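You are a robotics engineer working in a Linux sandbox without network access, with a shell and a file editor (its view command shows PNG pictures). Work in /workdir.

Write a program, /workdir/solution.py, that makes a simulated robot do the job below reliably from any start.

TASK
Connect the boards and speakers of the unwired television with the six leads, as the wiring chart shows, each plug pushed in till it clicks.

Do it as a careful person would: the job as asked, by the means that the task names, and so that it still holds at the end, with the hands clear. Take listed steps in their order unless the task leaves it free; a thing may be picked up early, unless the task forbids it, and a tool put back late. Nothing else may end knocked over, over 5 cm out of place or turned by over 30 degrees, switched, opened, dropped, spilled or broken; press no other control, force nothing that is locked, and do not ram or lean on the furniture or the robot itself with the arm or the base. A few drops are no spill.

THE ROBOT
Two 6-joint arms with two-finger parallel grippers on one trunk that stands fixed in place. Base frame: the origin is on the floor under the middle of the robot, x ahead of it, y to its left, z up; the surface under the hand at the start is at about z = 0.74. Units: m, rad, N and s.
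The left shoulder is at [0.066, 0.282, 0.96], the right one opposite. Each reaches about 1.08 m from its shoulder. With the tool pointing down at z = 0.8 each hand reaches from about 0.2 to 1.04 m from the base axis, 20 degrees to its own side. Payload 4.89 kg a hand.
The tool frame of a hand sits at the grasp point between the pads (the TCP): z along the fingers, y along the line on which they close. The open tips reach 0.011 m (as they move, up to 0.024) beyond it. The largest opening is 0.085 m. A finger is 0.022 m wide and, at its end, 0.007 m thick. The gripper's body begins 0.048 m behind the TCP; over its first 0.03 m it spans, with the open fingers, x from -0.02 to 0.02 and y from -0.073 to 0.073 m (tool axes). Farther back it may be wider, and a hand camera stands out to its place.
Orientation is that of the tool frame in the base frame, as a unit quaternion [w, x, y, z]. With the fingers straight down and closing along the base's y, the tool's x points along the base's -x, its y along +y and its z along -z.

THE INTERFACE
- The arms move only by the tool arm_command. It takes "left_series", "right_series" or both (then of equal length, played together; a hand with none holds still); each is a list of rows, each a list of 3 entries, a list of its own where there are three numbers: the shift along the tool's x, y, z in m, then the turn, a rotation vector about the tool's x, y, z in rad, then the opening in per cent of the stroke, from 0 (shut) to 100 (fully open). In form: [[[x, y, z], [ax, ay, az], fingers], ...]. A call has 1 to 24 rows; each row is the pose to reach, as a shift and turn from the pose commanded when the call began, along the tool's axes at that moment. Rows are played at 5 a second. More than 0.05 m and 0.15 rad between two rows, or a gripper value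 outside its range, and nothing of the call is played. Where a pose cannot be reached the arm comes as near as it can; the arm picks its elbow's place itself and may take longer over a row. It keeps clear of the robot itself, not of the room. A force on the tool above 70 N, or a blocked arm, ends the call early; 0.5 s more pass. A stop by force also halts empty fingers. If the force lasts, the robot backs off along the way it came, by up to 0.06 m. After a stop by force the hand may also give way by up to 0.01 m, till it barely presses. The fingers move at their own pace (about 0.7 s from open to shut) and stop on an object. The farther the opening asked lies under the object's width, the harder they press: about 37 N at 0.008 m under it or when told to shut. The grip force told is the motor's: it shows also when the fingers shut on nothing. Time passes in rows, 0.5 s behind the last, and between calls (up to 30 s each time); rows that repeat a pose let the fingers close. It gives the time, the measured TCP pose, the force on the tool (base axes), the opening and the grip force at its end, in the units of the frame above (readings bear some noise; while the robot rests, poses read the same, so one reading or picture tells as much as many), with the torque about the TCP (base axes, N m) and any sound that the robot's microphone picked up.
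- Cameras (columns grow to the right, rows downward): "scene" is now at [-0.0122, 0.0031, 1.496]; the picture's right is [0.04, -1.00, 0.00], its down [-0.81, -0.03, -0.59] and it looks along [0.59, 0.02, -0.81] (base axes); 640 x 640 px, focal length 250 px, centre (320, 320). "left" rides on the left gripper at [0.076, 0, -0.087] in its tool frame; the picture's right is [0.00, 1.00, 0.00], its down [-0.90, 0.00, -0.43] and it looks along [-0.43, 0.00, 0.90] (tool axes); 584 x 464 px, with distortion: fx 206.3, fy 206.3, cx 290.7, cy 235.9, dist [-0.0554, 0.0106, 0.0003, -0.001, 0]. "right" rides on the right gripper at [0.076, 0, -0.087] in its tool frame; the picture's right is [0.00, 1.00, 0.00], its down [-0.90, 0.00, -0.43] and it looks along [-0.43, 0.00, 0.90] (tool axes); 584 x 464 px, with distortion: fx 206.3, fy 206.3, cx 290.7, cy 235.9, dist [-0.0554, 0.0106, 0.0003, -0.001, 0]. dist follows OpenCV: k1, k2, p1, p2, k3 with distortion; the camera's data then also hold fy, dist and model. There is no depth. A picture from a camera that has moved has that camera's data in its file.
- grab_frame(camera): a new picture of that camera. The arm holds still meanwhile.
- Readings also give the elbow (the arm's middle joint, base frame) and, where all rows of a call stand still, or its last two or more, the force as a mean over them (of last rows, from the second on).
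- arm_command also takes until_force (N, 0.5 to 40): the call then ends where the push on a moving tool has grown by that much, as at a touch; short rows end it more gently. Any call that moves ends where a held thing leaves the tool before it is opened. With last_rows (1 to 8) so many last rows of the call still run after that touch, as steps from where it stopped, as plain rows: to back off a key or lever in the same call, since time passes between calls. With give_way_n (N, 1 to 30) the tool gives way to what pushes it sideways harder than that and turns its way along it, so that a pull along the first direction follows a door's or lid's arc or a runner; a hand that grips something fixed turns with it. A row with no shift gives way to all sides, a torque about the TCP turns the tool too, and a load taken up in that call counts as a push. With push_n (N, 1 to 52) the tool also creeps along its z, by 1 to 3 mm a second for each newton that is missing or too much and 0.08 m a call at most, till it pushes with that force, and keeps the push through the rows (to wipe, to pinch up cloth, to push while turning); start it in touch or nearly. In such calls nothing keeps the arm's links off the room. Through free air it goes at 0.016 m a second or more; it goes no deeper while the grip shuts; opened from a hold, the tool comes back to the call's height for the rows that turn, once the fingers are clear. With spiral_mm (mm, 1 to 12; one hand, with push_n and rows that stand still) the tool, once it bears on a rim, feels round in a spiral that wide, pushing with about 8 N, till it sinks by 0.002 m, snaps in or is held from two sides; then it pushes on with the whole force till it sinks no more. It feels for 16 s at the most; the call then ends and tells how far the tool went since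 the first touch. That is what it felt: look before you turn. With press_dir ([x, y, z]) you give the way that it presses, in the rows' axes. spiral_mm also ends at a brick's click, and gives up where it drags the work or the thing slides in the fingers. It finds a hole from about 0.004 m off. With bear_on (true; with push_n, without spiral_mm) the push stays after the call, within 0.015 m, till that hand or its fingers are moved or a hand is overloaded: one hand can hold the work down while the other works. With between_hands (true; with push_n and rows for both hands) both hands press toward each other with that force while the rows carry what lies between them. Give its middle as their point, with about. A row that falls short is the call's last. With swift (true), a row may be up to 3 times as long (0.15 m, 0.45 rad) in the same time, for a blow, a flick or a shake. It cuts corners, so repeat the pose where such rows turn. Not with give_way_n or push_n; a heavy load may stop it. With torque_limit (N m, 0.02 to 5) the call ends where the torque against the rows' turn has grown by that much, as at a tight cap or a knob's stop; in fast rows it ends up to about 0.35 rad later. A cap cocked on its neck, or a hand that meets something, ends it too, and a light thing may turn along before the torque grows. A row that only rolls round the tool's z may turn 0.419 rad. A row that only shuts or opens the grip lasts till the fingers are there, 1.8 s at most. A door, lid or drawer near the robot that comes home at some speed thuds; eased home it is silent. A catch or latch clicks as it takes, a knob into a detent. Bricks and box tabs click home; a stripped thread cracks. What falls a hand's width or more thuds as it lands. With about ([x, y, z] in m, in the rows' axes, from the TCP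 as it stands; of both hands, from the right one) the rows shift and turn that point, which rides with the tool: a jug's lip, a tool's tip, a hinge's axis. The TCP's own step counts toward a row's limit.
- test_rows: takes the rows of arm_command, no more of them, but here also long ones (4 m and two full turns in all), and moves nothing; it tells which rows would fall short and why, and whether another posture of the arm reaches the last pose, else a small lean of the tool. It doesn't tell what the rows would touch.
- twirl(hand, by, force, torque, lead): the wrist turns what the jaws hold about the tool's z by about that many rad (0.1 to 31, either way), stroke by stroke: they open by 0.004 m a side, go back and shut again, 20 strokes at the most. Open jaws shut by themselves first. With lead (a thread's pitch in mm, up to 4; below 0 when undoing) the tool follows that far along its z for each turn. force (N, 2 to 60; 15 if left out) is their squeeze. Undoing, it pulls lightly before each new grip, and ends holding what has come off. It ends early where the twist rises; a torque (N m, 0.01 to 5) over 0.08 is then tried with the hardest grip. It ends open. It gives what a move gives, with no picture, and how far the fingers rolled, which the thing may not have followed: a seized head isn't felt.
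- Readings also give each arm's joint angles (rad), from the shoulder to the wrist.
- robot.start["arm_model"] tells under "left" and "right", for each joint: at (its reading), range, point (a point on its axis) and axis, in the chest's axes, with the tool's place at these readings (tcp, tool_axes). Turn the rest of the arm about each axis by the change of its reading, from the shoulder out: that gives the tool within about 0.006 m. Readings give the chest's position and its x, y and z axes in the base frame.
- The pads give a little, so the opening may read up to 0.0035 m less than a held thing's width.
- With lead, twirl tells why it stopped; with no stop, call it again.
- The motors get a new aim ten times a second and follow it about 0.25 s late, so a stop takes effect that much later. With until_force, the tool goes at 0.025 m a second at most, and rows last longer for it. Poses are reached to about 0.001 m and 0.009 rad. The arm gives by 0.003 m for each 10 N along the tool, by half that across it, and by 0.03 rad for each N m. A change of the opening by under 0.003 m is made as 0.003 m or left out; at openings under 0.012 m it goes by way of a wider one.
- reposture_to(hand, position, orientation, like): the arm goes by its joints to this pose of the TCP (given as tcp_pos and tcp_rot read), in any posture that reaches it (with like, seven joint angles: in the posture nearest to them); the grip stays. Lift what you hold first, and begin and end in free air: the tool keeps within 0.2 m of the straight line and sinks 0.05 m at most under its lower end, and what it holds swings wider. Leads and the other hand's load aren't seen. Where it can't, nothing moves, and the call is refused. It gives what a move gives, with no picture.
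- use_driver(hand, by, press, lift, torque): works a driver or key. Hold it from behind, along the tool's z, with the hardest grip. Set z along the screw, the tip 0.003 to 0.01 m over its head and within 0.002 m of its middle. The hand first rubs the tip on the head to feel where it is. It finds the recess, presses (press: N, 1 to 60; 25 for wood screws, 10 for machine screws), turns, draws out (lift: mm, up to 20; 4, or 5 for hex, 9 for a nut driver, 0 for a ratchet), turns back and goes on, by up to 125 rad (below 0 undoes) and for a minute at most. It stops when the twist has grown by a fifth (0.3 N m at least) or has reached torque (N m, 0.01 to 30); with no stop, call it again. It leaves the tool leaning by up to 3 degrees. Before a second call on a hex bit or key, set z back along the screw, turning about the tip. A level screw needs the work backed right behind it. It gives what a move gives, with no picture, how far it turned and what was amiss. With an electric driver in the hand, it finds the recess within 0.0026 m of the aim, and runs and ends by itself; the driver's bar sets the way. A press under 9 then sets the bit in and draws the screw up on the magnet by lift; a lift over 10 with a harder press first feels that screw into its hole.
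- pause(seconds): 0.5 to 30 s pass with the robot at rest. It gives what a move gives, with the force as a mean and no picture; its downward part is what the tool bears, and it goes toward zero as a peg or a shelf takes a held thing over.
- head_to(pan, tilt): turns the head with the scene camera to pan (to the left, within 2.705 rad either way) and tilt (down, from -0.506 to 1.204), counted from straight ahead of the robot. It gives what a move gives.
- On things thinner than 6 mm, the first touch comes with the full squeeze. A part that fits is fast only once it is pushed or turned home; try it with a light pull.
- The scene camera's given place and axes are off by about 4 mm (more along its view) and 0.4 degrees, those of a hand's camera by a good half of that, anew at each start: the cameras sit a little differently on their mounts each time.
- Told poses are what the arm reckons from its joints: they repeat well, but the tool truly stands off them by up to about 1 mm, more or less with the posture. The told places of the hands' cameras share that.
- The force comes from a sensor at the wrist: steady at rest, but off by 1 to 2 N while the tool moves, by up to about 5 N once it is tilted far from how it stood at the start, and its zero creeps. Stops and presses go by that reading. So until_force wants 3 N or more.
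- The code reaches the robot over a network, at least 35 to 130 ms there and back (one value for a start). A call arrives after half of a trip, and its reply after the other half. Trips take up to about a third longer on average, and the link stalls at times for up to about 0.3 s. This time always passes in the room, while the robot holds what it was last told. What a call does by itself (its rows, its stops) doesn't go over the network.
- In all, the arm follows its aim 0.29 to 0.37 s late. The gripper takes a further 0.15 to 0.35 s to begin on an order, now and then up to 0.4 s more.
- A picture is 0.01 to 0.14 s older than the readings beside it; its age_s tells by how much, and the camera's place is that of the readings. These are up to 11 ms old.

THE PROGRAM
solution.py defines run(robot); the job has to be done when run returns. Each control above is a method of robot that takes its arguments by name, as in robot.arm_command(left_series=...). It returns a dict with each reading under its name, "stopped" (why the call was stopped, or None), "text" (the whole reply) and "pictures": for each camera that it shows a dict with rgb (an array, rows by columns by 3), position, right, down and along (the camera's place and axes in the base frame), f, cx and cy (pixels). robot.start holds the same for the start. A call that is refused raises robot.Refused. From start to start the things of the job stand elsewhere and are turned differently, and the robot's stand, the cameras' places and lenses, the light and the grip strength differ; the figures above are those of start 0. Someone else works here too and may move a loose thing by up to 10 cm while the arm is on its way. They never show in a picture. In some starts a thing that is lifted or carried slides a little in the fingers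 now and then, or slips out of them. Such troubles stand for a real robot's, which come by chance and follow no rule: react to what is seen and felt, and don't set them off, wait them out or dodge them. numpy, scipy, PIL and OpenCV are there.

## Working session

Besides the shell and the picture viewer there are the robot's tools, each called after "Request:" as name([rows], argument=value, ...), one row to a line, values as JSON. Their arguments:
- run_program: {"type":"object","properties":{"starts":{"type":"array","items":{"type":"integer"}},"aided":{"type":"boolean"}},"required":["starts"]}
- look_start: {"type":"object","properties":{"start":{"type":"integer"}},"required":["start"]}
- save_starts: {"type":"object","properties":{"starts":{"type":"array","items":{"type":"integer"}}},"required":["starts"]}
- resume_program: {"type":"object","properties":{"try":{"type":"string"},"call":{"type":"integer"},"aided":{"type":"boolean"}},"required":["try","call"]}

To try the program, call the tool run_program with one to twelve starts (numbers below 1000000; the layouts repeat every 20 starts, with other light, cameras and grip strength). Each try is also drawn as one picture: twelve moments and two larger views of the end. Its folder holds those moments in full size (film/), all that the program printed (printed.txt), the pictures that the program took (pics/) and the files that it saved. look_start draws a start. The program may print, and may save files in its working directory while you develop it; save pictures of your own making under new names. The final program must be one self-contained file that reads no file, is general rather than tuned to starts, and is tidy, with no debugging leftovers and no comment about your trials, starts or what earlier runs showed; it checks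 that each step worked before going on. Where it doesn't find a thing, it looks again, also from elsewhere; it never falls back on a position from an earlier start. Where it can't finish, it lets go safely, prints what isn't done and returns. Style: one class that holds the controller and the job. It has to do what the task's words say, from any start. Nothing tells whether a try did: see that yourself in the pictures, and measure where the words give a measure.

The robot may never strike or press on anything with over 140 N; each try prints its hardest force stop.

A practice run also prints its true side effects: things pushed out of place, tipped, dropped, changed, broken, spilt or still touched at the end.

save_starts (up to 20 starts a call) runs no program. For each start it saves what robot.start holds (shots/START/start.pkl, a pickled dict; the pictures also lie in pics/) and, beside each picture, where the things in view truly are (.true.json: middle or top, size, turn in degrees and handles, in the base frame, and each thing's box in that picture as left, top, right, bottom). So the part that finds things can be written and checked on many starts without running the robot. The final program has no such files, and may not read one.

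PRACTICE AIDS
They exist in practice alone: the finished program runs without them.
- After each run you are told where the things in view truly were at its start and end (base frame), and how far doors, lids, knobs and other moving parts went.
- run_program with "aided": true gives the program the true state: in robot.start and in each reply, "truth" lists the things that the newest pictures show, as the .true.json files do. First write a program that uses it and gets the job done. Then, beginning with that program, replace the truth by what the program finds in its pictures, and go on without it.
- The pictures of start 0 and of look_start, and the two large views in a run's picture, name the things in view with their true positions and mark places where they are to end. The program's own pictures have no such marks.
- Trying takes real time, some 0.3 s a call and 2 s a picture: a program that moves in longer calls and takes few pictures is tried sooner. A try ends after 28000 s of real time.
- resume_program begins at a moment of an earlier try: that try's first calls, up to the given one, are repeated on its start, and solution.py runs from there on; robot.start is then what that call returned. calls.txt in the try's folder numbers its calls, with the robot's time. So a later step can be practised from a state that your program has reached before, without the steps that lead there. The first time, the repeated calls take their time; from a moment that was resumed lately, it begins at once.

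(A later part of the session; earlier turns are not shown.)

View /workdir/v/mont.png

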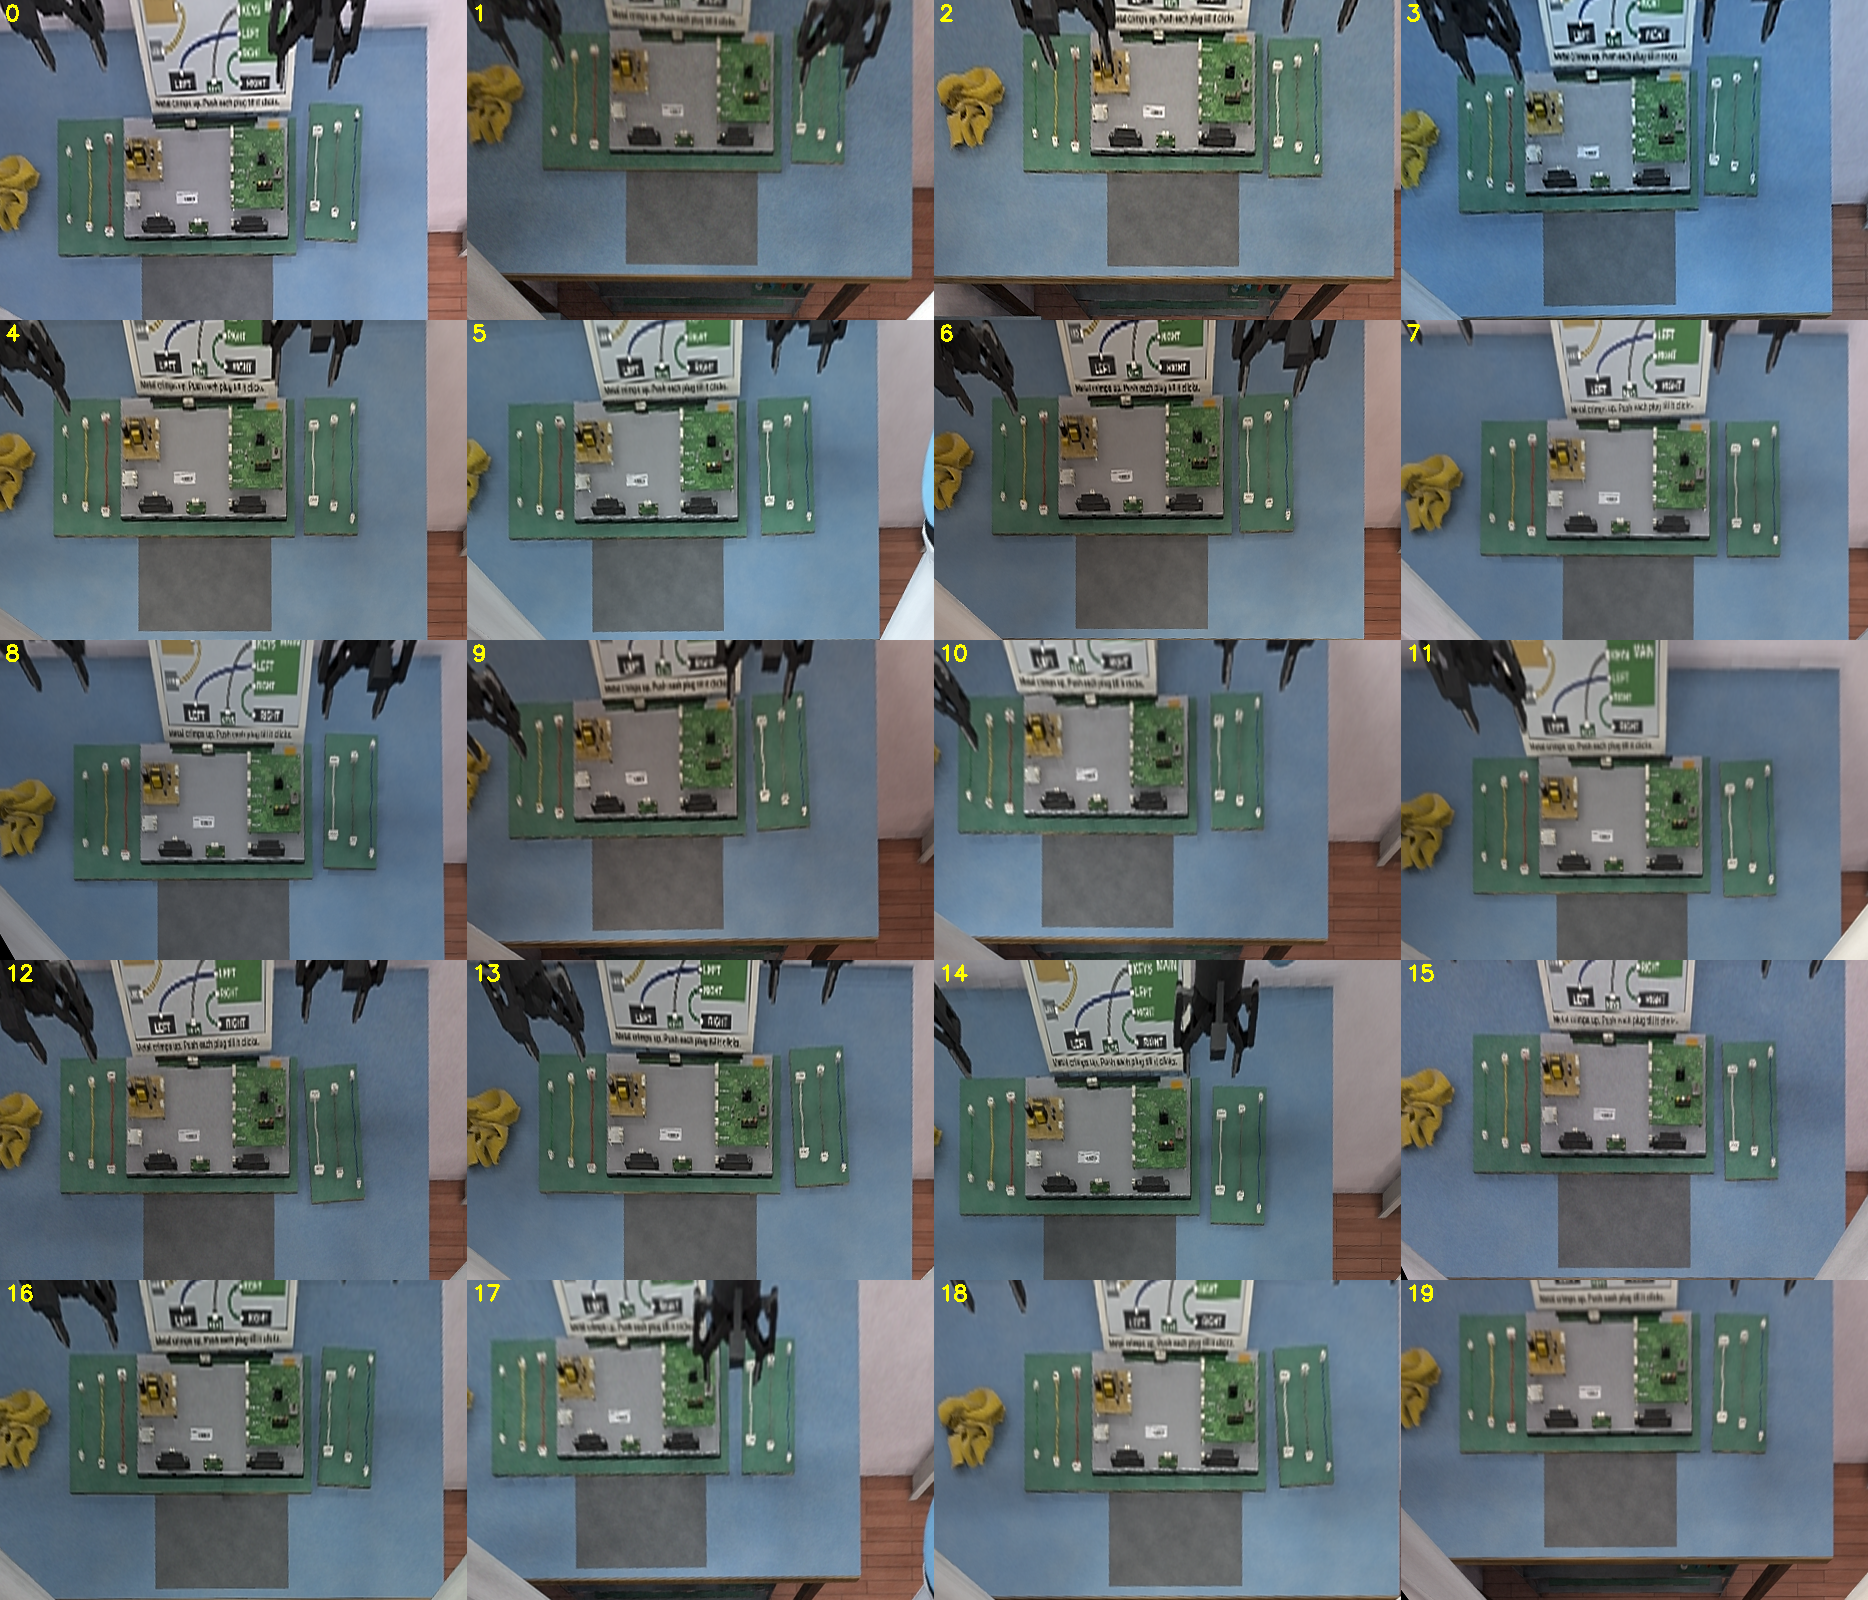

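```bash
cd /workdir; cat > base.py <<'E'
import numpy as np, cv2, pickle, time
from scipy.spatial.transform import Rotation as Rot
def quat_mat(q): return Rot.from_quat([q[1],q[2],q[3],q[0]]).as_matrix()
def down(yaw=0.0, pitch=0.0):
    R0=np.diag([-1.0,1.0,-1.0])
    return Rot.from_euler('z',yaw).as_matrix()@Rot.from_euler('y',pitch).as_matrix()@R0
class Bot:
    def __init__(s,robot):
        s.r=robot; s.last=robot.start
        s.p={h:np.array(robot.start[h+'_tcp_pos']) for h in('left','right')}
        s.R={h:quat_mat(robot.start[h+'_tcp_rot']) for h in('left','right')}
        s.g={h:100.0 for h in('left','right')}
        s.n=0
    def move(s,h,p=None,R=None,g=None,step=0.045,ang=0.14,hold=0,**kw):
        p=s.p[h] if p is None else np.array(p,float); R=s.R[h] if R is None else R
        if g is not None: s.g[h]=g
        while True:
            d=s.R[h].T@(p-s.p[h]); w=Rot.from_matrix(s.R[h].T@R).as_rotvec()
            n=max(1,int(np.ceil(max(np.linalg.norm(d)/step,np.linalg.norm(w)/ang))))
            m=min(n,24-hold)
            rows=[[list(d*(i+1)/n),list(w*(i+1)/n),s.g[h]] for i in range(m)]
            if m==n: rows+=[rows[-1]]*hold
            o=s.r.arm_command(**{h+'_series':rows},**kw); s.last=o
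            s.p[h]=s.p[h]+s.R[h]@d*m/n; s.R[h]=s.R[h]@Rot.from_rotvec(w*m/n).as_matrix()
            if o['stopped']:
                print('STOPPED',o['stopped']); s.p[h]=np.array(o[h+'_tcp_pos']); s.R[h]=quat_mat(o[h+'_tcp_rot']); return o
            if m==n: return o
    def shot(s,c,name):
        o=s.r.grab_frame(camera=c); p=o['pictures'][c]
        pickle.dump({'pic':p,'read':{k:v for k,v in s.last.items() if k!='pictures'}},open(name+'.pkl','wb'))
        return p
E
cat base.py > solution.py; cat >> solution.py <<'E'
def run(robot):
    b=Bot(robot)
    o=b.move('right',[0.55,-0.3,1.05])
    print(o['text']); print(o.keys(), o['pictures'].keys())
    o=b.move('left',[0.62,0.13,0.98],down(0,np.radians(-30)))
    print(o['text'])
    b.shot('left','chart1')
    o=b.move('left',[0.68,0.13,0.90],down(0,np.radians(-45)))
    b.shot('left','chart2')
    o=b.move('left',[0.62,0.13,0.95],down(0,np.radians(20)))
    b.shot('left','top')
    for i,(x,y) in enumerate([(0.70,0.28),(0.58,0.28),(0.58,0.13),(0.58,0.0),(0.66,0.0),(0.74,0.0),(0.74,0.15)]):
        o=b.move('left',[x,y,0.83],down(0,0))
        b.shot('left','c%d'%i)
    o=b.move('left',[0.53,0.44,0.83],down(0,0))
    o=b.move('left',[0.53,0.42,0.79],down(0,0))
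    b.shot('left','plug0')
    o=b.move('left',[0.75,0.45,0.79],down(0,0))
    b.shot('left','plug1')
    print(o['text'])
E
```

```text
(no output)
```

Request:
run_program(starts=[0], aided=true)

```text
start 0: the program ran to its end; ended at 26 s after 26 calls; force stops 0; side effects: none; picture: runs/003_start0/film.png
truly, at the start (base frame, m): white lead middle [0.678, -0.199, 0.751]; white lead plug middle [0.584, -0.194, 0.752], turned -2.0 degrees; white lead plug middle [0.772, -0.203, 0.752], turned 176.0 degrees; red lead middle [0.64, 0.42, 0.751]; red lead plug middle [0.523, 0.42, 0.752], turned 0.0 degrees; red lead plug middle [0.757, 0.42, 0.752], turned -180.0 degrees; yellow lead middle [0.64, 0.48, 0.751]; yellow lead plug middle [0.536, 0.48, 0.752], turned 5.0 degrees; yellow lead plug middle [0.744, 0.48, 0.752], turned 175.0 degrees; grey lead middle [0.675, -0.258, 0.751]; grey lead plug middle [0.568, -0.253, 0.752], turned -5.0 degrees; grey lead plug middle [0.781, -0.264, 0.752], turned 179.0 degrees; blue lead middle [0.672, -0.313, 0.75]; blue lead plug middle [0.536, -0.307, 0.752], turned -9.0 degrees; blue lead plug middle [0.808, -0.32, 0.752], turned 176.0 degrees; green lead middle [0.64, 0.54, 0.751]
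truly, at the end (base frame, m): white lead middle [0.678, -0.199, 0.751]; white lead plug middle [0.584, -0.194, 0.752], turned -2.0 degrees; white lead plug middle [0.772, -0.203, 0.752], turned 176.0 degrees; red lead middle [0.64, 0.42, 0.751]; red lead plug middle [0.523, 0.42, 0.752], turned 0.0 degrees; red lead plug middle [0.757, 0.42, 0.752], turned -180.0 degrees; yellow lead middle [0.64, 0.48, 0.751]; yellow lead plug middle [0.744, 0.48, 0.752], turned 175.0 degrees; grey lead middle [0.675, -0.258, 0.751]; grey lead plug middle [0.568, -0.253, 0.752], turned -5.0 degrees; grey lead plug middle [0.781, -0.264, 0.752], turned 179.0 degrees; blue lead middle [0.672, -0.313, 0.75]; blue lead plug middle [0.536, -0.307, 0.752], turned -9.0 degrees; blue lead plug middle [0.808, -0.32, 0.752], turned 176.0 degrees; green lead middle [0.64, 0.54, 0.751]; green lead plug middle [0.724, 0.54, 0.752], turned 179.0 degrees
t_torque: [-0.06, -0.02, -0.01]
right_grip_width: 0.0852
right_finger_force: 0.1
right_joint angles: [-0.031, 0.009, 0.0, 1.801, 1.812, 1.567, -0.03]
right_elbow: [0.0638, -0.4131, 1.3851]
right joints allow a turn about the tool's z of: [2.967, -2.967]
chest position: [0.0, 0.0001, 0.96]
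chest axes: [[1.0, -0.0001, 0.0], [0.0001, 1.0, -0.0001], [0.0, 0.0001, 1.0]]
head pan, tilt: [0.042, 0.941]
dict_keys(['stopped', 'text', 'clock', 'left_tcp_pos', 'left_tcp_rot', 'left_force', 'left_wrist_torque', 'left_grip_width', 'left_finger_force', 'left_joint angles', 'left_elbow', 'right_tcp_pos', 'right_tcp_rot', 'right_force', 'right_wrist_torque', 'right_grip_width', 'right_finger_force', 'right_joint angles', 'right_elbow', "right joints allow a turn about the tool's z of", 'chest position', 'chest axes', 'head pan, tilt', 'truth', 'pictures']) dict_keys([])
clock: 3.7
left_tcp_pos: [0.619, 0.1301, 0.9796]
left_tcp_rot: [0.259, 0.0, 0.966, 0.0]
left_force: [0.1, -0.6, -0.4]
left_wrist_torque: [0.05, 0.01, 0.05]
left_grip_width: 0.0852
left_finger_force: 0.1
left_joint angles: [0.326, 0.246, 0.0, 1.955, 2.702, 1.731, 0.284]
left_elbow: [0.156, 0.38, 1.372]
right_tcp_pos: [0.5495, -0.3, 1.05]
right_tcp_rot: [0.001, 0.0, 1.0, 0.0]
right_force: [-0.3, -0.1, 0.2]
right_wrist_torque: [0.0, -0.03, 0.0]
right_grip_width: 0.0852
right_finger_force: 0.0
right_joint angles: [-0.03, 0.01, 0.0, 1.799, 1.812, 1.571, -0.028]
right_elbow: [0.0649, -0.4132, 1.3851]
left joints allow a turn about the tool's z of: [3.316, -2.618]
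chest position: [0.0, 0.0001, 0.96]
chest axes: [[1.0, -0.0001, 0.0], [0.0001, 1.0, -0.0001], [0.0, 0.0001, 1.0]]
head pan, tilt: [0.042, 0.941]
clock: 26.3
left_tcp_pos: [0.7503, 0.449, 0.7907]
left_tcp_rot: [-0.002, 0.0, 1.0, 0.0]
left_force: [-0.7, -0.1, 0.2]
left_wrist_torque: [-0.02, -0.1, 0.0]
left_grip_width: 0.0852
left_finger_force: 0.1
left_joint angles: [-0.237, 0.709, 0.0, 1.553, 2.257, 1.571, -0.237]
left_elbow: [0.3311, 0.4781, 1.283]
right_tcp_pos: [0.5496, -0.3001, 1.0499]
right_tcp_rot: [0.001, 0.0, 1.0, 0.0]
right_force: [-0.4, 0.0, 0.1]
right_wrist_torque: [0.01, -0.05, -0.01]
right_grip_width: 0.0852
right_finger_force: 0.1
right_joint angles: [-0.028, 0.012, 0.0, 1.799, 1.812, 1.571, -0.028]
right_elbow: [0.0649, -0.4132, 1.3851]
left joints allow a turn about the tool's z of: [2.793, -3.142]
chest position: [0.0, 0.0, 0.96]
chest axes: [[1.0, -0.0001, 0.0], [0.0001, 1.0, 0.0001], [0.0, -0.0001, 1.0]]
head pan, tilt: [0.042, 0.941]
```

```bash
cd /workdir; ls runs/003_start0 runs/003_start0/pics; cat runs/003_start0/calls.txt | cut -c1-200 | head; cat > show.py <<'E'
import sys,pickle,cv2,numpy as np
out=sys.argv[1]; sc=float(sys.argv[2]); cols=int(sys.argv[3]); ims=[]
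for f in sys.argv[4:]:
    if f.endswith('.pkl'): im=pickle.load(open(f,'rb'))['pic']['rgb'][:,:,::-1]
    else: im=cv2.imread(f)
    im=cv2.resize(np.ascontiguousarray(im),None,fx=sc,fy=sc,interpolation=cv2.INTER_CUBIC)
    cv2.putText(im,f.split('/')[-1],(5,15),0,0.5,(0,255,255),1)
    ims.append(im)
H=max(i.shape[0] for i in ims);W=max(i.shape[1] for i in ims)
ims=[np.pad(i,((0,H-i.shape[0]),(0,W-i.shape[1]),(0,0))) for i in ims]
while len(ims)%cols: ims.append(np.zeros_like(ims[0]))
cv2.imwrite(out,np.vstack([np.hstack(ims[i:i+cols]) for i in range(0,len(ims),cols)]))
E
R=runs/003_start0; python3 show.py v/a.png 1.5 2 $R/chart1.pkl $R/chart2.pkl $R/top.pkl $R/plug0.pkl; python3 - <<'E'
import cv2
im=cv2.imread('/workdir/v/a.png'); 
h,w=im.shape[:2]
im[:h//2,:w//2]=im[:h//2,:w//2][::-1,::-1].copy(); im[:h//2,w//2:]=im[:h//2,w//2:][::-1,::-1].copy()
cv2.imwrite('/workdir/v/a.png',im)
E
```

```text
runs/003_start0:
c0.pkl
c1.pkl
c2.pkl
c3.pkl
c4.pkl
c5.pkl
c6.pkl
calls.txt
chart1.pkl
chart2.pkl
film
film.png
pics
plug0.pkl
plug1.pkl
printed.txt
solution.py
top.pkl

runs/003_start0/pics:
000_left.json
000_left.png
000_right.json
000_right.png
000_scene.json
000_scene.png
003_left.json
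003_left.png
006_left.json
006_left.png
008_left.json
008_left.png
010_left.json
010_left.png
013_left.json
013_left.png
015_left.json
015_left.png
017_left.json
017_left.png
020_left.json
020_left.png
022_left.json
022_left.png
024_left.json
024_left.png
028_left.json
028_left.png
030_left.json
030_left.png
1 1.8 s arm_command
2 3.7 s arm_command
3 3.8 s grab_frame
4 5.4 s arm_command
5 5.5 s grab_frame
6 8.2 s arm_command
7 8.4 s grab_frame
8 10.2 s arm_command
9 10.3 s grab_frame
10 11.7 s arm_command
```

View /workdir/v/a.png

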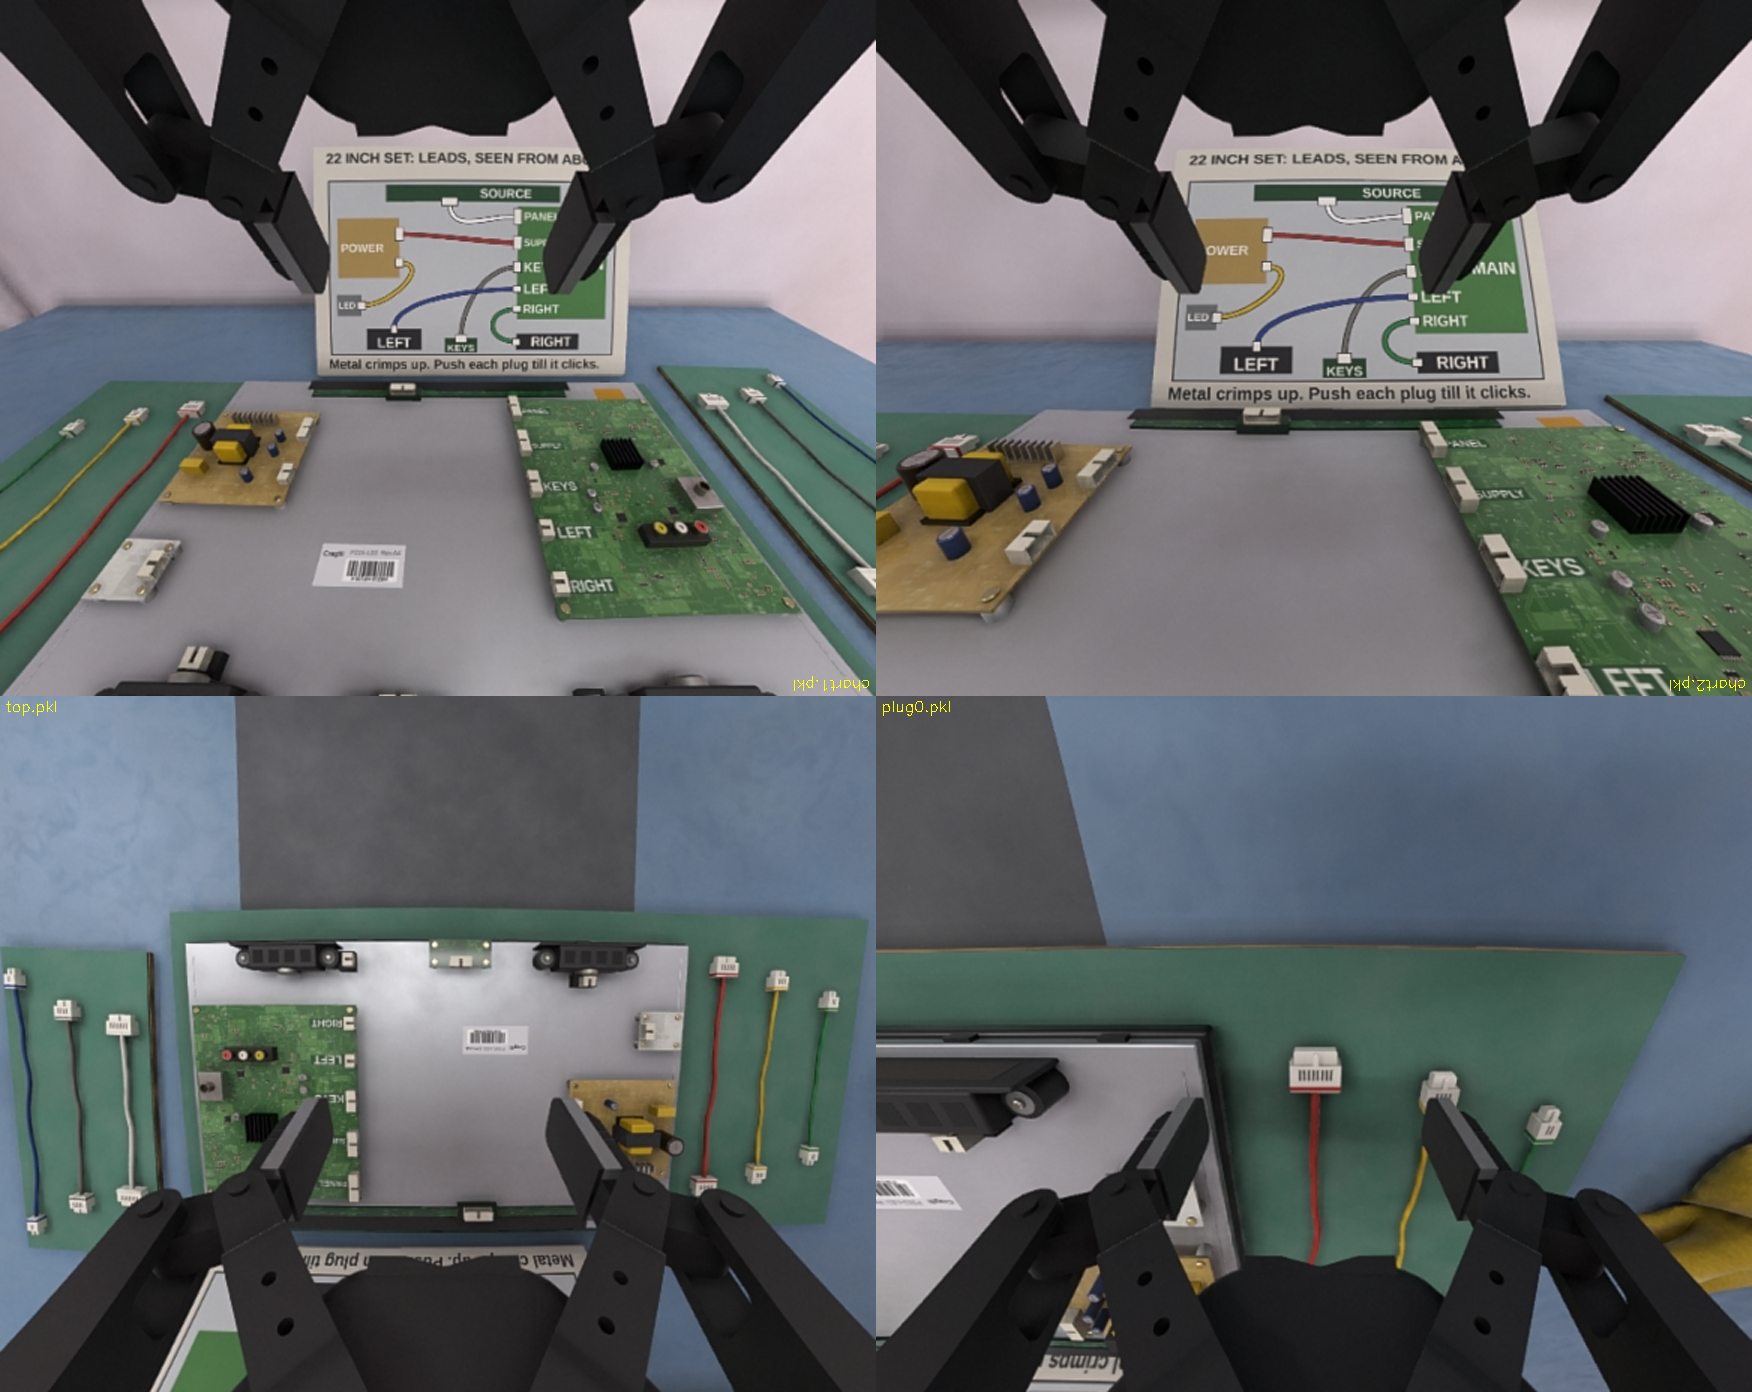

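```bash
cd /workdir; R=runs/003_start0; python3 show.py v/a.png 1.5 2 $R/c0.pkl $R/c1.pkl $R/c2.pkl $R/c3.pkl;  python3 show.py v/b.png 1.5 2 $R/c4.pkl $R/c5.pkl $R/c6.pkl $R/plug1.pkl
```

```text
(no output)
```

View /workdir/v/a.png

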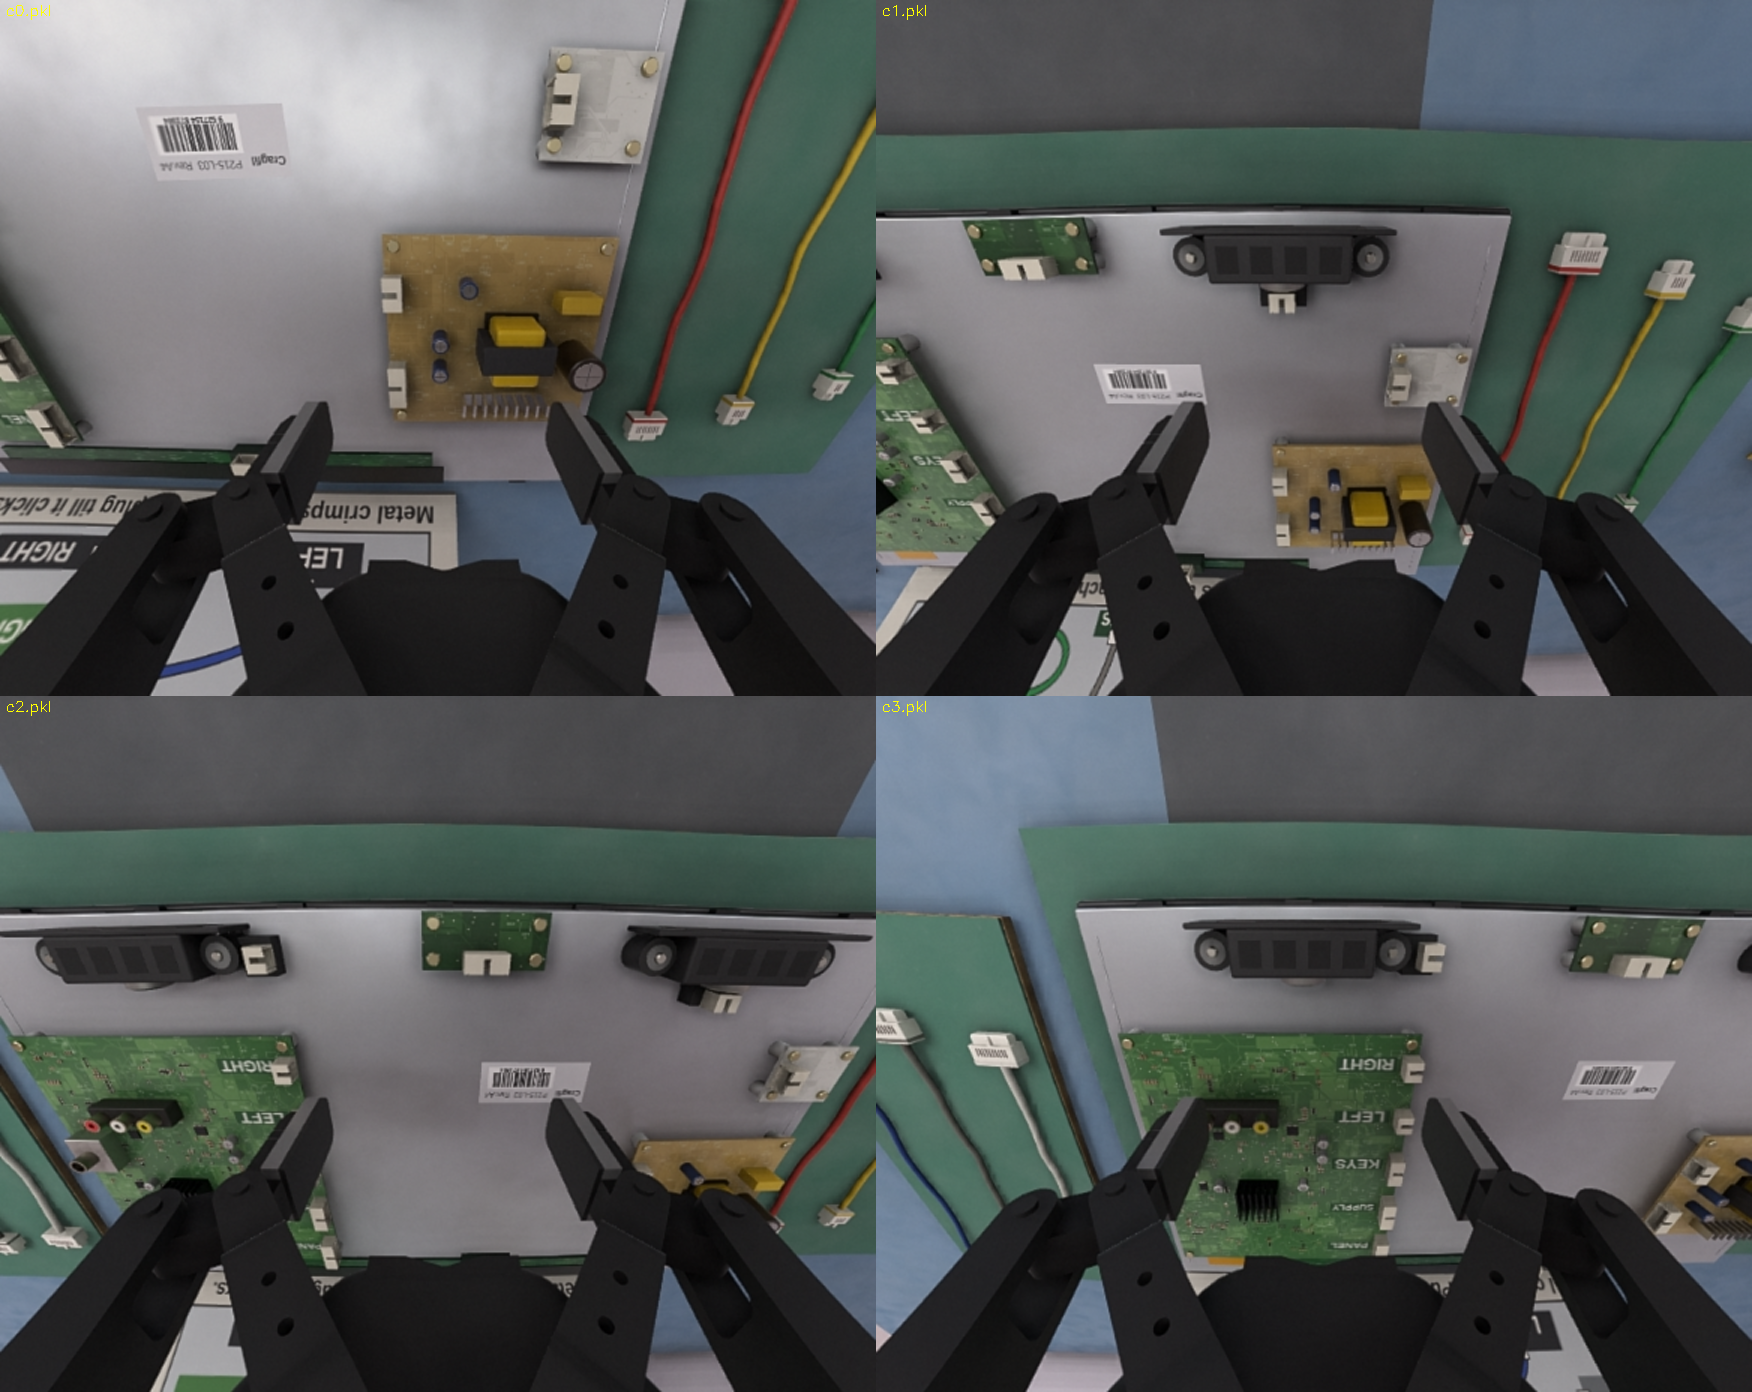

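View /workdir/v/b.png

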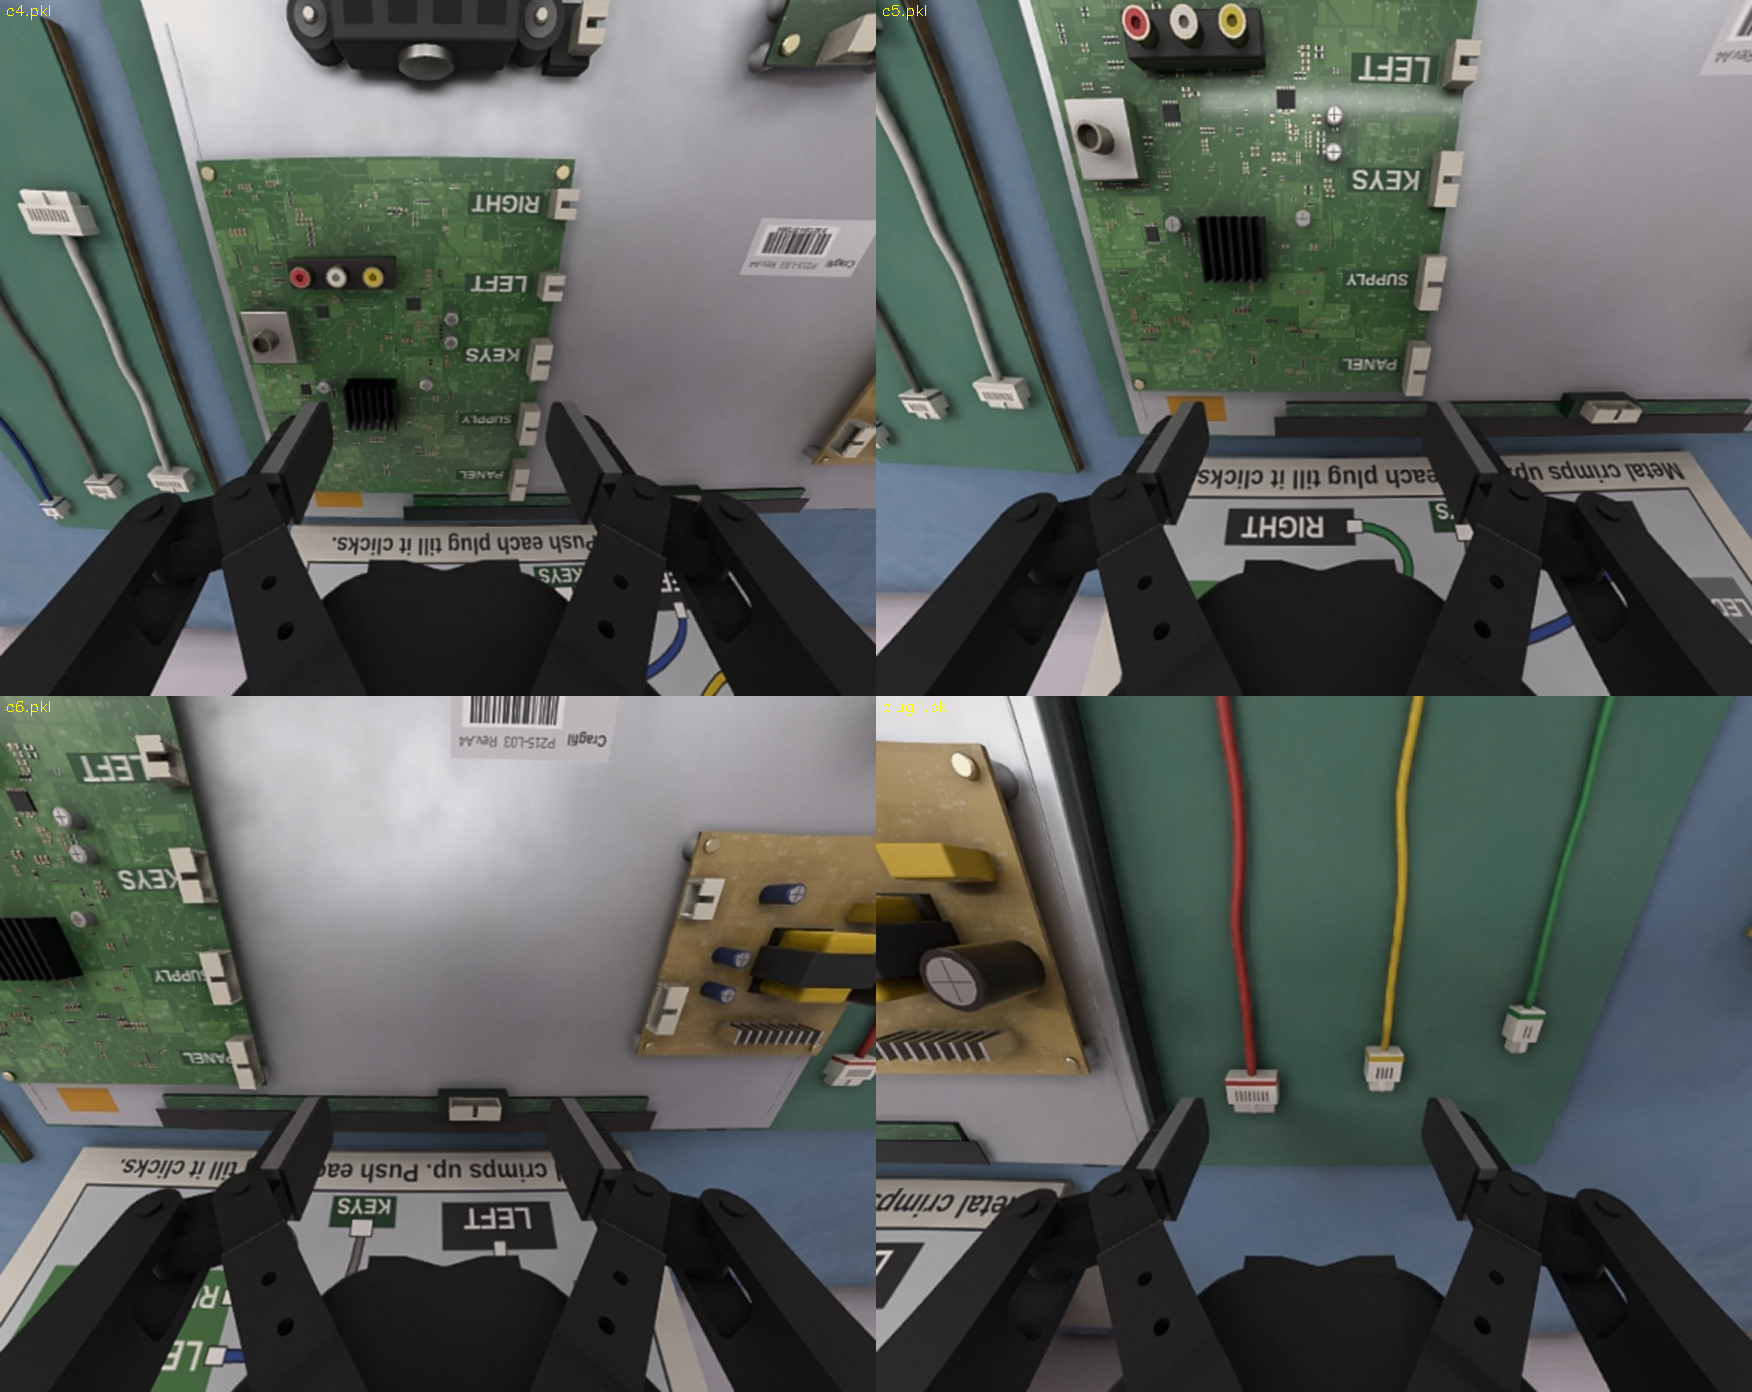

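```bash
cd /workdir; cat > geo.py <<'E'
import numpy as np, cv2, pickle
def load(f): return pickle.load(open(f,'rb'))['pic']
def proj(p,P):
    P=np.asarray(P,float)-p['position']; z=P@p['along']; x=(P@p['right'])/z; y=(P@p['down'])/z
    if 'dist' in p:
        k1,k2,p1,p2,k3=p['dist']; r2=x*x+y*y; k=1+k1*r2+k2*r2*r2+k3*r2**3
        x,y=x*k+2*p1*x*y+p2*(r2+2*x*x), y*k+p1*(r2+2*y*y)+2*p2*x*y
    return np.stack([p['cx']+p['f']*x,p['cy']+p.get('fy',p['f'])*y],-1)
def ray(p,uv):
    K=np.array([[p['f'],0,p['cx']],[0,p.get('fy',p['f']),p['cy']],[0,0,1]])
    n=cv2.undistortPoints(np.array(uv,float).reshape(-1,1,2),K,np.array(p.get('dist',np.zeros(5)))).reshape(-1,2)
    return n[:,:1]*p['right']+n[:,1:]*p['down']+p['along']
def ortho(p,x0,x1,y0,y1,z,res):
    xs=np.arange(x1,x0,-res); ys=np.arange(y1,y0,-res)
    X,Y=np.meshgrid(xs,ys,indexing='ij')
    uv=proj(p,np.stack([X,Y,np.full_like(X,z)],-1)).astype('f')
    return cv2.remap(p['rgb'],uv[...,0],uv[...,1],cv2.INTER_CUBIC)
E
cat > t.py <<'E'
from geo import *
R='runs/003_start0/'
P={n:load(R+n+'.pkl') for n in ['top','c0','c1','c2','c3','c4','c5','c6','plug0','plug1']}
def sweep(name,a,b,box):
    best=[]
    for z in np.arange(0.74,0.81,0.0005):
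        A=ortho(P[a],*box,z,0.0005).astype('f').mean(2);B=ortho(P[b],*box,z,0.0005).astype('f').mean(2)
        best.append((np.corrcoef(A.ravel(),B.ravel())[0,1],z))
    print(name,a,b,np.round(max(best),4))
o=ortho(P['top'],0.48,0.84,-0.15,0.45,0.775,0.0004)
for x in np.arange(0.5,0.84,0.05): cv2.putText(o,'%.2f'%x,(0,int((0.84-x)/0.0004)),0,0.5,(255,0,0),1); cv2.line(o,(0,int((0.84-x)/0.0004)),(1500,int((0.84-x)/0.0004)),(255,0,0),1)
for y in np.arange(-0.1,0.45,0.05): cv2.putText(o,'%.2f'%y,(int((0.45-y)/0.0004),15),0,0.5,(255,0,0),1); cv2.line(o,(int((0.45-y)/0.0004),0),(int((0.45-y)/0.0004),900),(255,0,0),1)
cv2.imwrite('v/a.png',o[:,:,::-1])
sweep('label','c0','c2',(0.60,0.64,0.16,0.22))
sweep('label','c1','c3',(0.60,0.64,0.16,0.22))
sweep('main','c3','c4',(0.59,0.62,-0.05,0.03))
sweep('main','c5','c4',(0.67,0.76,-0.02,0.03))
E
python3 t.py
```

```text
label c0 c2 [0.3269 0.7475]
label c1 c3 [0.6067 0.795 ]
main c3 c4 [0.4396 0.79  ]
main c5 c4 [0.5558 0.7735]
```

View /workdir/v/a.png

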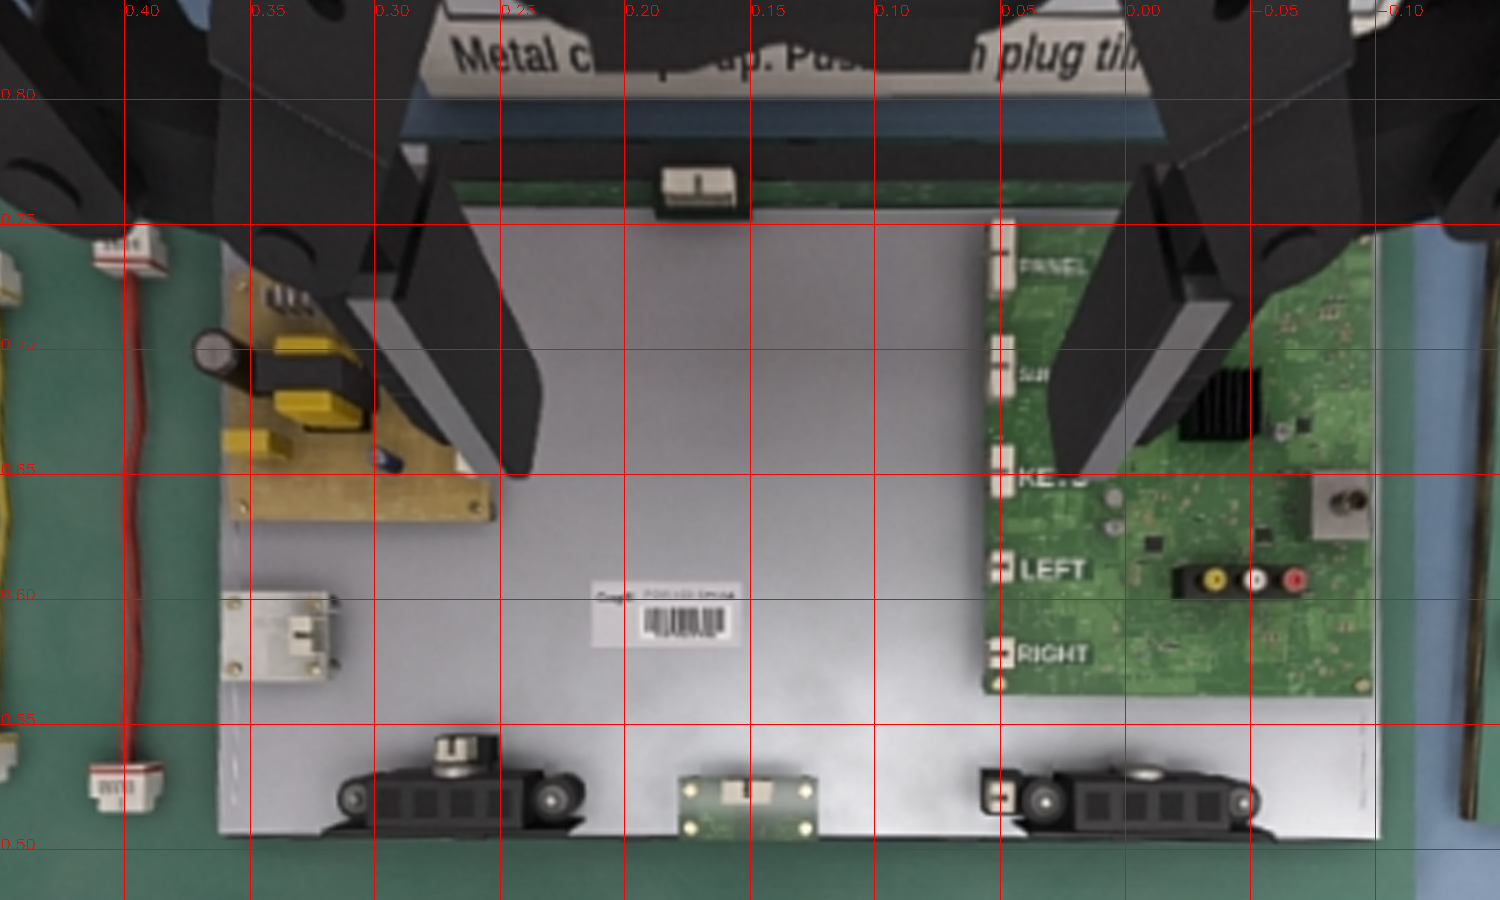

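```bash
cd /workdir; cat base.py > solution.py; cat >> solution.py <<'E'
CAM=np.array([0.076,0,-0.087])
def run(robot):
    b=Bot(robot); rad=np.radians
    def cam(h,c,R,name,g=None):
        b.move(h,np.array(c)-R@CAM,R,g=g,hold=2); b.shot(h,name)
    b.move('right',[0.55,-0.35,1.05])
    cam('left',[0.49,0.48,0.84],down(0,rad(-40)),'p0',g=30)
    cam('left',[0.505,0.48,0.795],down(0,rad(-42)),'p1')
    cam('left',[0.495,0.42,0.80],down(0,rad(-48)),'p2',g=0)
    b.move('left',[0.6,0.42,0.9],down(0,0),g=100)
    cam('left',[0.53,0.42,0.87],down(0,rad(25)),'p3')
    cam('left',[0.72,0.17,0.87],down(0,0),'s0')
    b.move('left',[0.65,0.1,0.9],down(rad(-90),0))
    cam('left',[0.695,0.11,0.85],down(rad(-90),rad(-45)),'s1')
    cam('left',[0.695,0.095,0.825],down(rad(-90),rad(-50)),'s2')
    cam('left',[0.60,0.095,0.825],down(rad(-90),rad(-50)),'s3')
    for k,yaw in enumerate([-90,0,90]):
        b.move('left',[0.65,0.1,0.9],down(rad(yaw),0))
        for i,(x,y) in enumerate([(0.70,0.04),(0.58,0.04),(0.55,0.16),(0.56,0.29),(0.68,0.27),(0.72,0.16)]):
            R=down(rad(yaw),0)
            cam('left',np.array([x,y,0.92])+R[:,0]*0.02,R,'m%d_%d'%(k,i))
E
```

```text
(no output)
```

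Request:
run_program(starts=[0])

```text
start 0: the program ran to its end; ended at 65 s after 58 calls; force stops 2, the hardest at 89 N; side effects: none; picture: runs/004_start0/film.png
truly, at the start (base frame, m): white lead middle [0.678, -0.199, 0.751]; white lead plug middle [0.584, -0.194, 0.752], turned -2.0 degrees; white lead plug middle [0.772, -0.203, 0.752], turned 176.0 degrees; red lead middle [0.64, 0.42, 0.751]; red lead plug middle [0.523, 0.42, 0.752], turned 0.0 degrees; red lead plug middle [0.757, 0.42, 0.752], turned -180.0 degrees; yellow lead middle [0.64, 0.48, 0.751]; yellow lead plug middle [0.536, 0.48, 0.752], turned 5.0 degrees; yellow lead plug middle [0.744, 0.48, 0.752], turned 175.0 degrees; grey lead middle [0.675, -0.258, 0.751]; grey lead plug middle [0.568, -0.253, 0.752], turned -5.0 degrees; grey lead plug middle [0.781, -0.264, 0.752], turned 179.0 degrees; blue lead middle [0.672, -0.313, 0.75]; blue lead plug middle [0.536, -0.307, 0.752], turned -9.0 degrees; blue lead plug middle [0.808, -0.32, 0.752], turned 176.0 degrees; green lead middle [0.64, 0.54, 0.751]
truly, at the end (base frame, m): white lead middle [0.684, -0.226, 0.751]; white lead plug middle [0.591, -0.231, 0.752], turned -13.0 degrees; white lead plug middle [0.777, -0.236, 0.752], turned -164.0 degrees; red lead middle [0.64, 0.42, 0.751]; red lead plug middle [0.523, 0.42, 0.752], turned 0.0 degrees; red lead plug middle [0.757, 0.42, 0.752], turned -179.0 degrees; yellow lead middle [0.64, 0.48, 0.751]; grey lead middle [0.675, -0.259, 0.751]; grey lead plug middle [0.568, -0.254, 0.752], turned -50.0 degrees; grey lead plug middle [0.781, -0.264, 0.752], turned -125.0 degrees; blue lead middle [0.672, -0.314, 0.75]; blue lead plug middle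 [0.535, -0.307, 0.752], turned -73.0 degrees; blue lead plug middle [0.808, -0.321, 0.752], turned -101.0 degrees; wiring board middle [0.64, 0.22, 0.744], turned -90.0 degrees; unwired television middle [0.706, 0.027, 0.773], turned -91.0 degrees; wiring chart middle [0.954, 0.072, 0.873], turned -90.0 degrees
STOPPED stopped in row 6 (left hand): the force on the tool passed its limit at 70 N (the readings are from after the stop); the commanded pose is now the measured one
STOPPED stopped in row 7 (left hand): the force on the tool passed its limit at 89 N (the readings are from after the stop); the commanded pose is now the measured one
```

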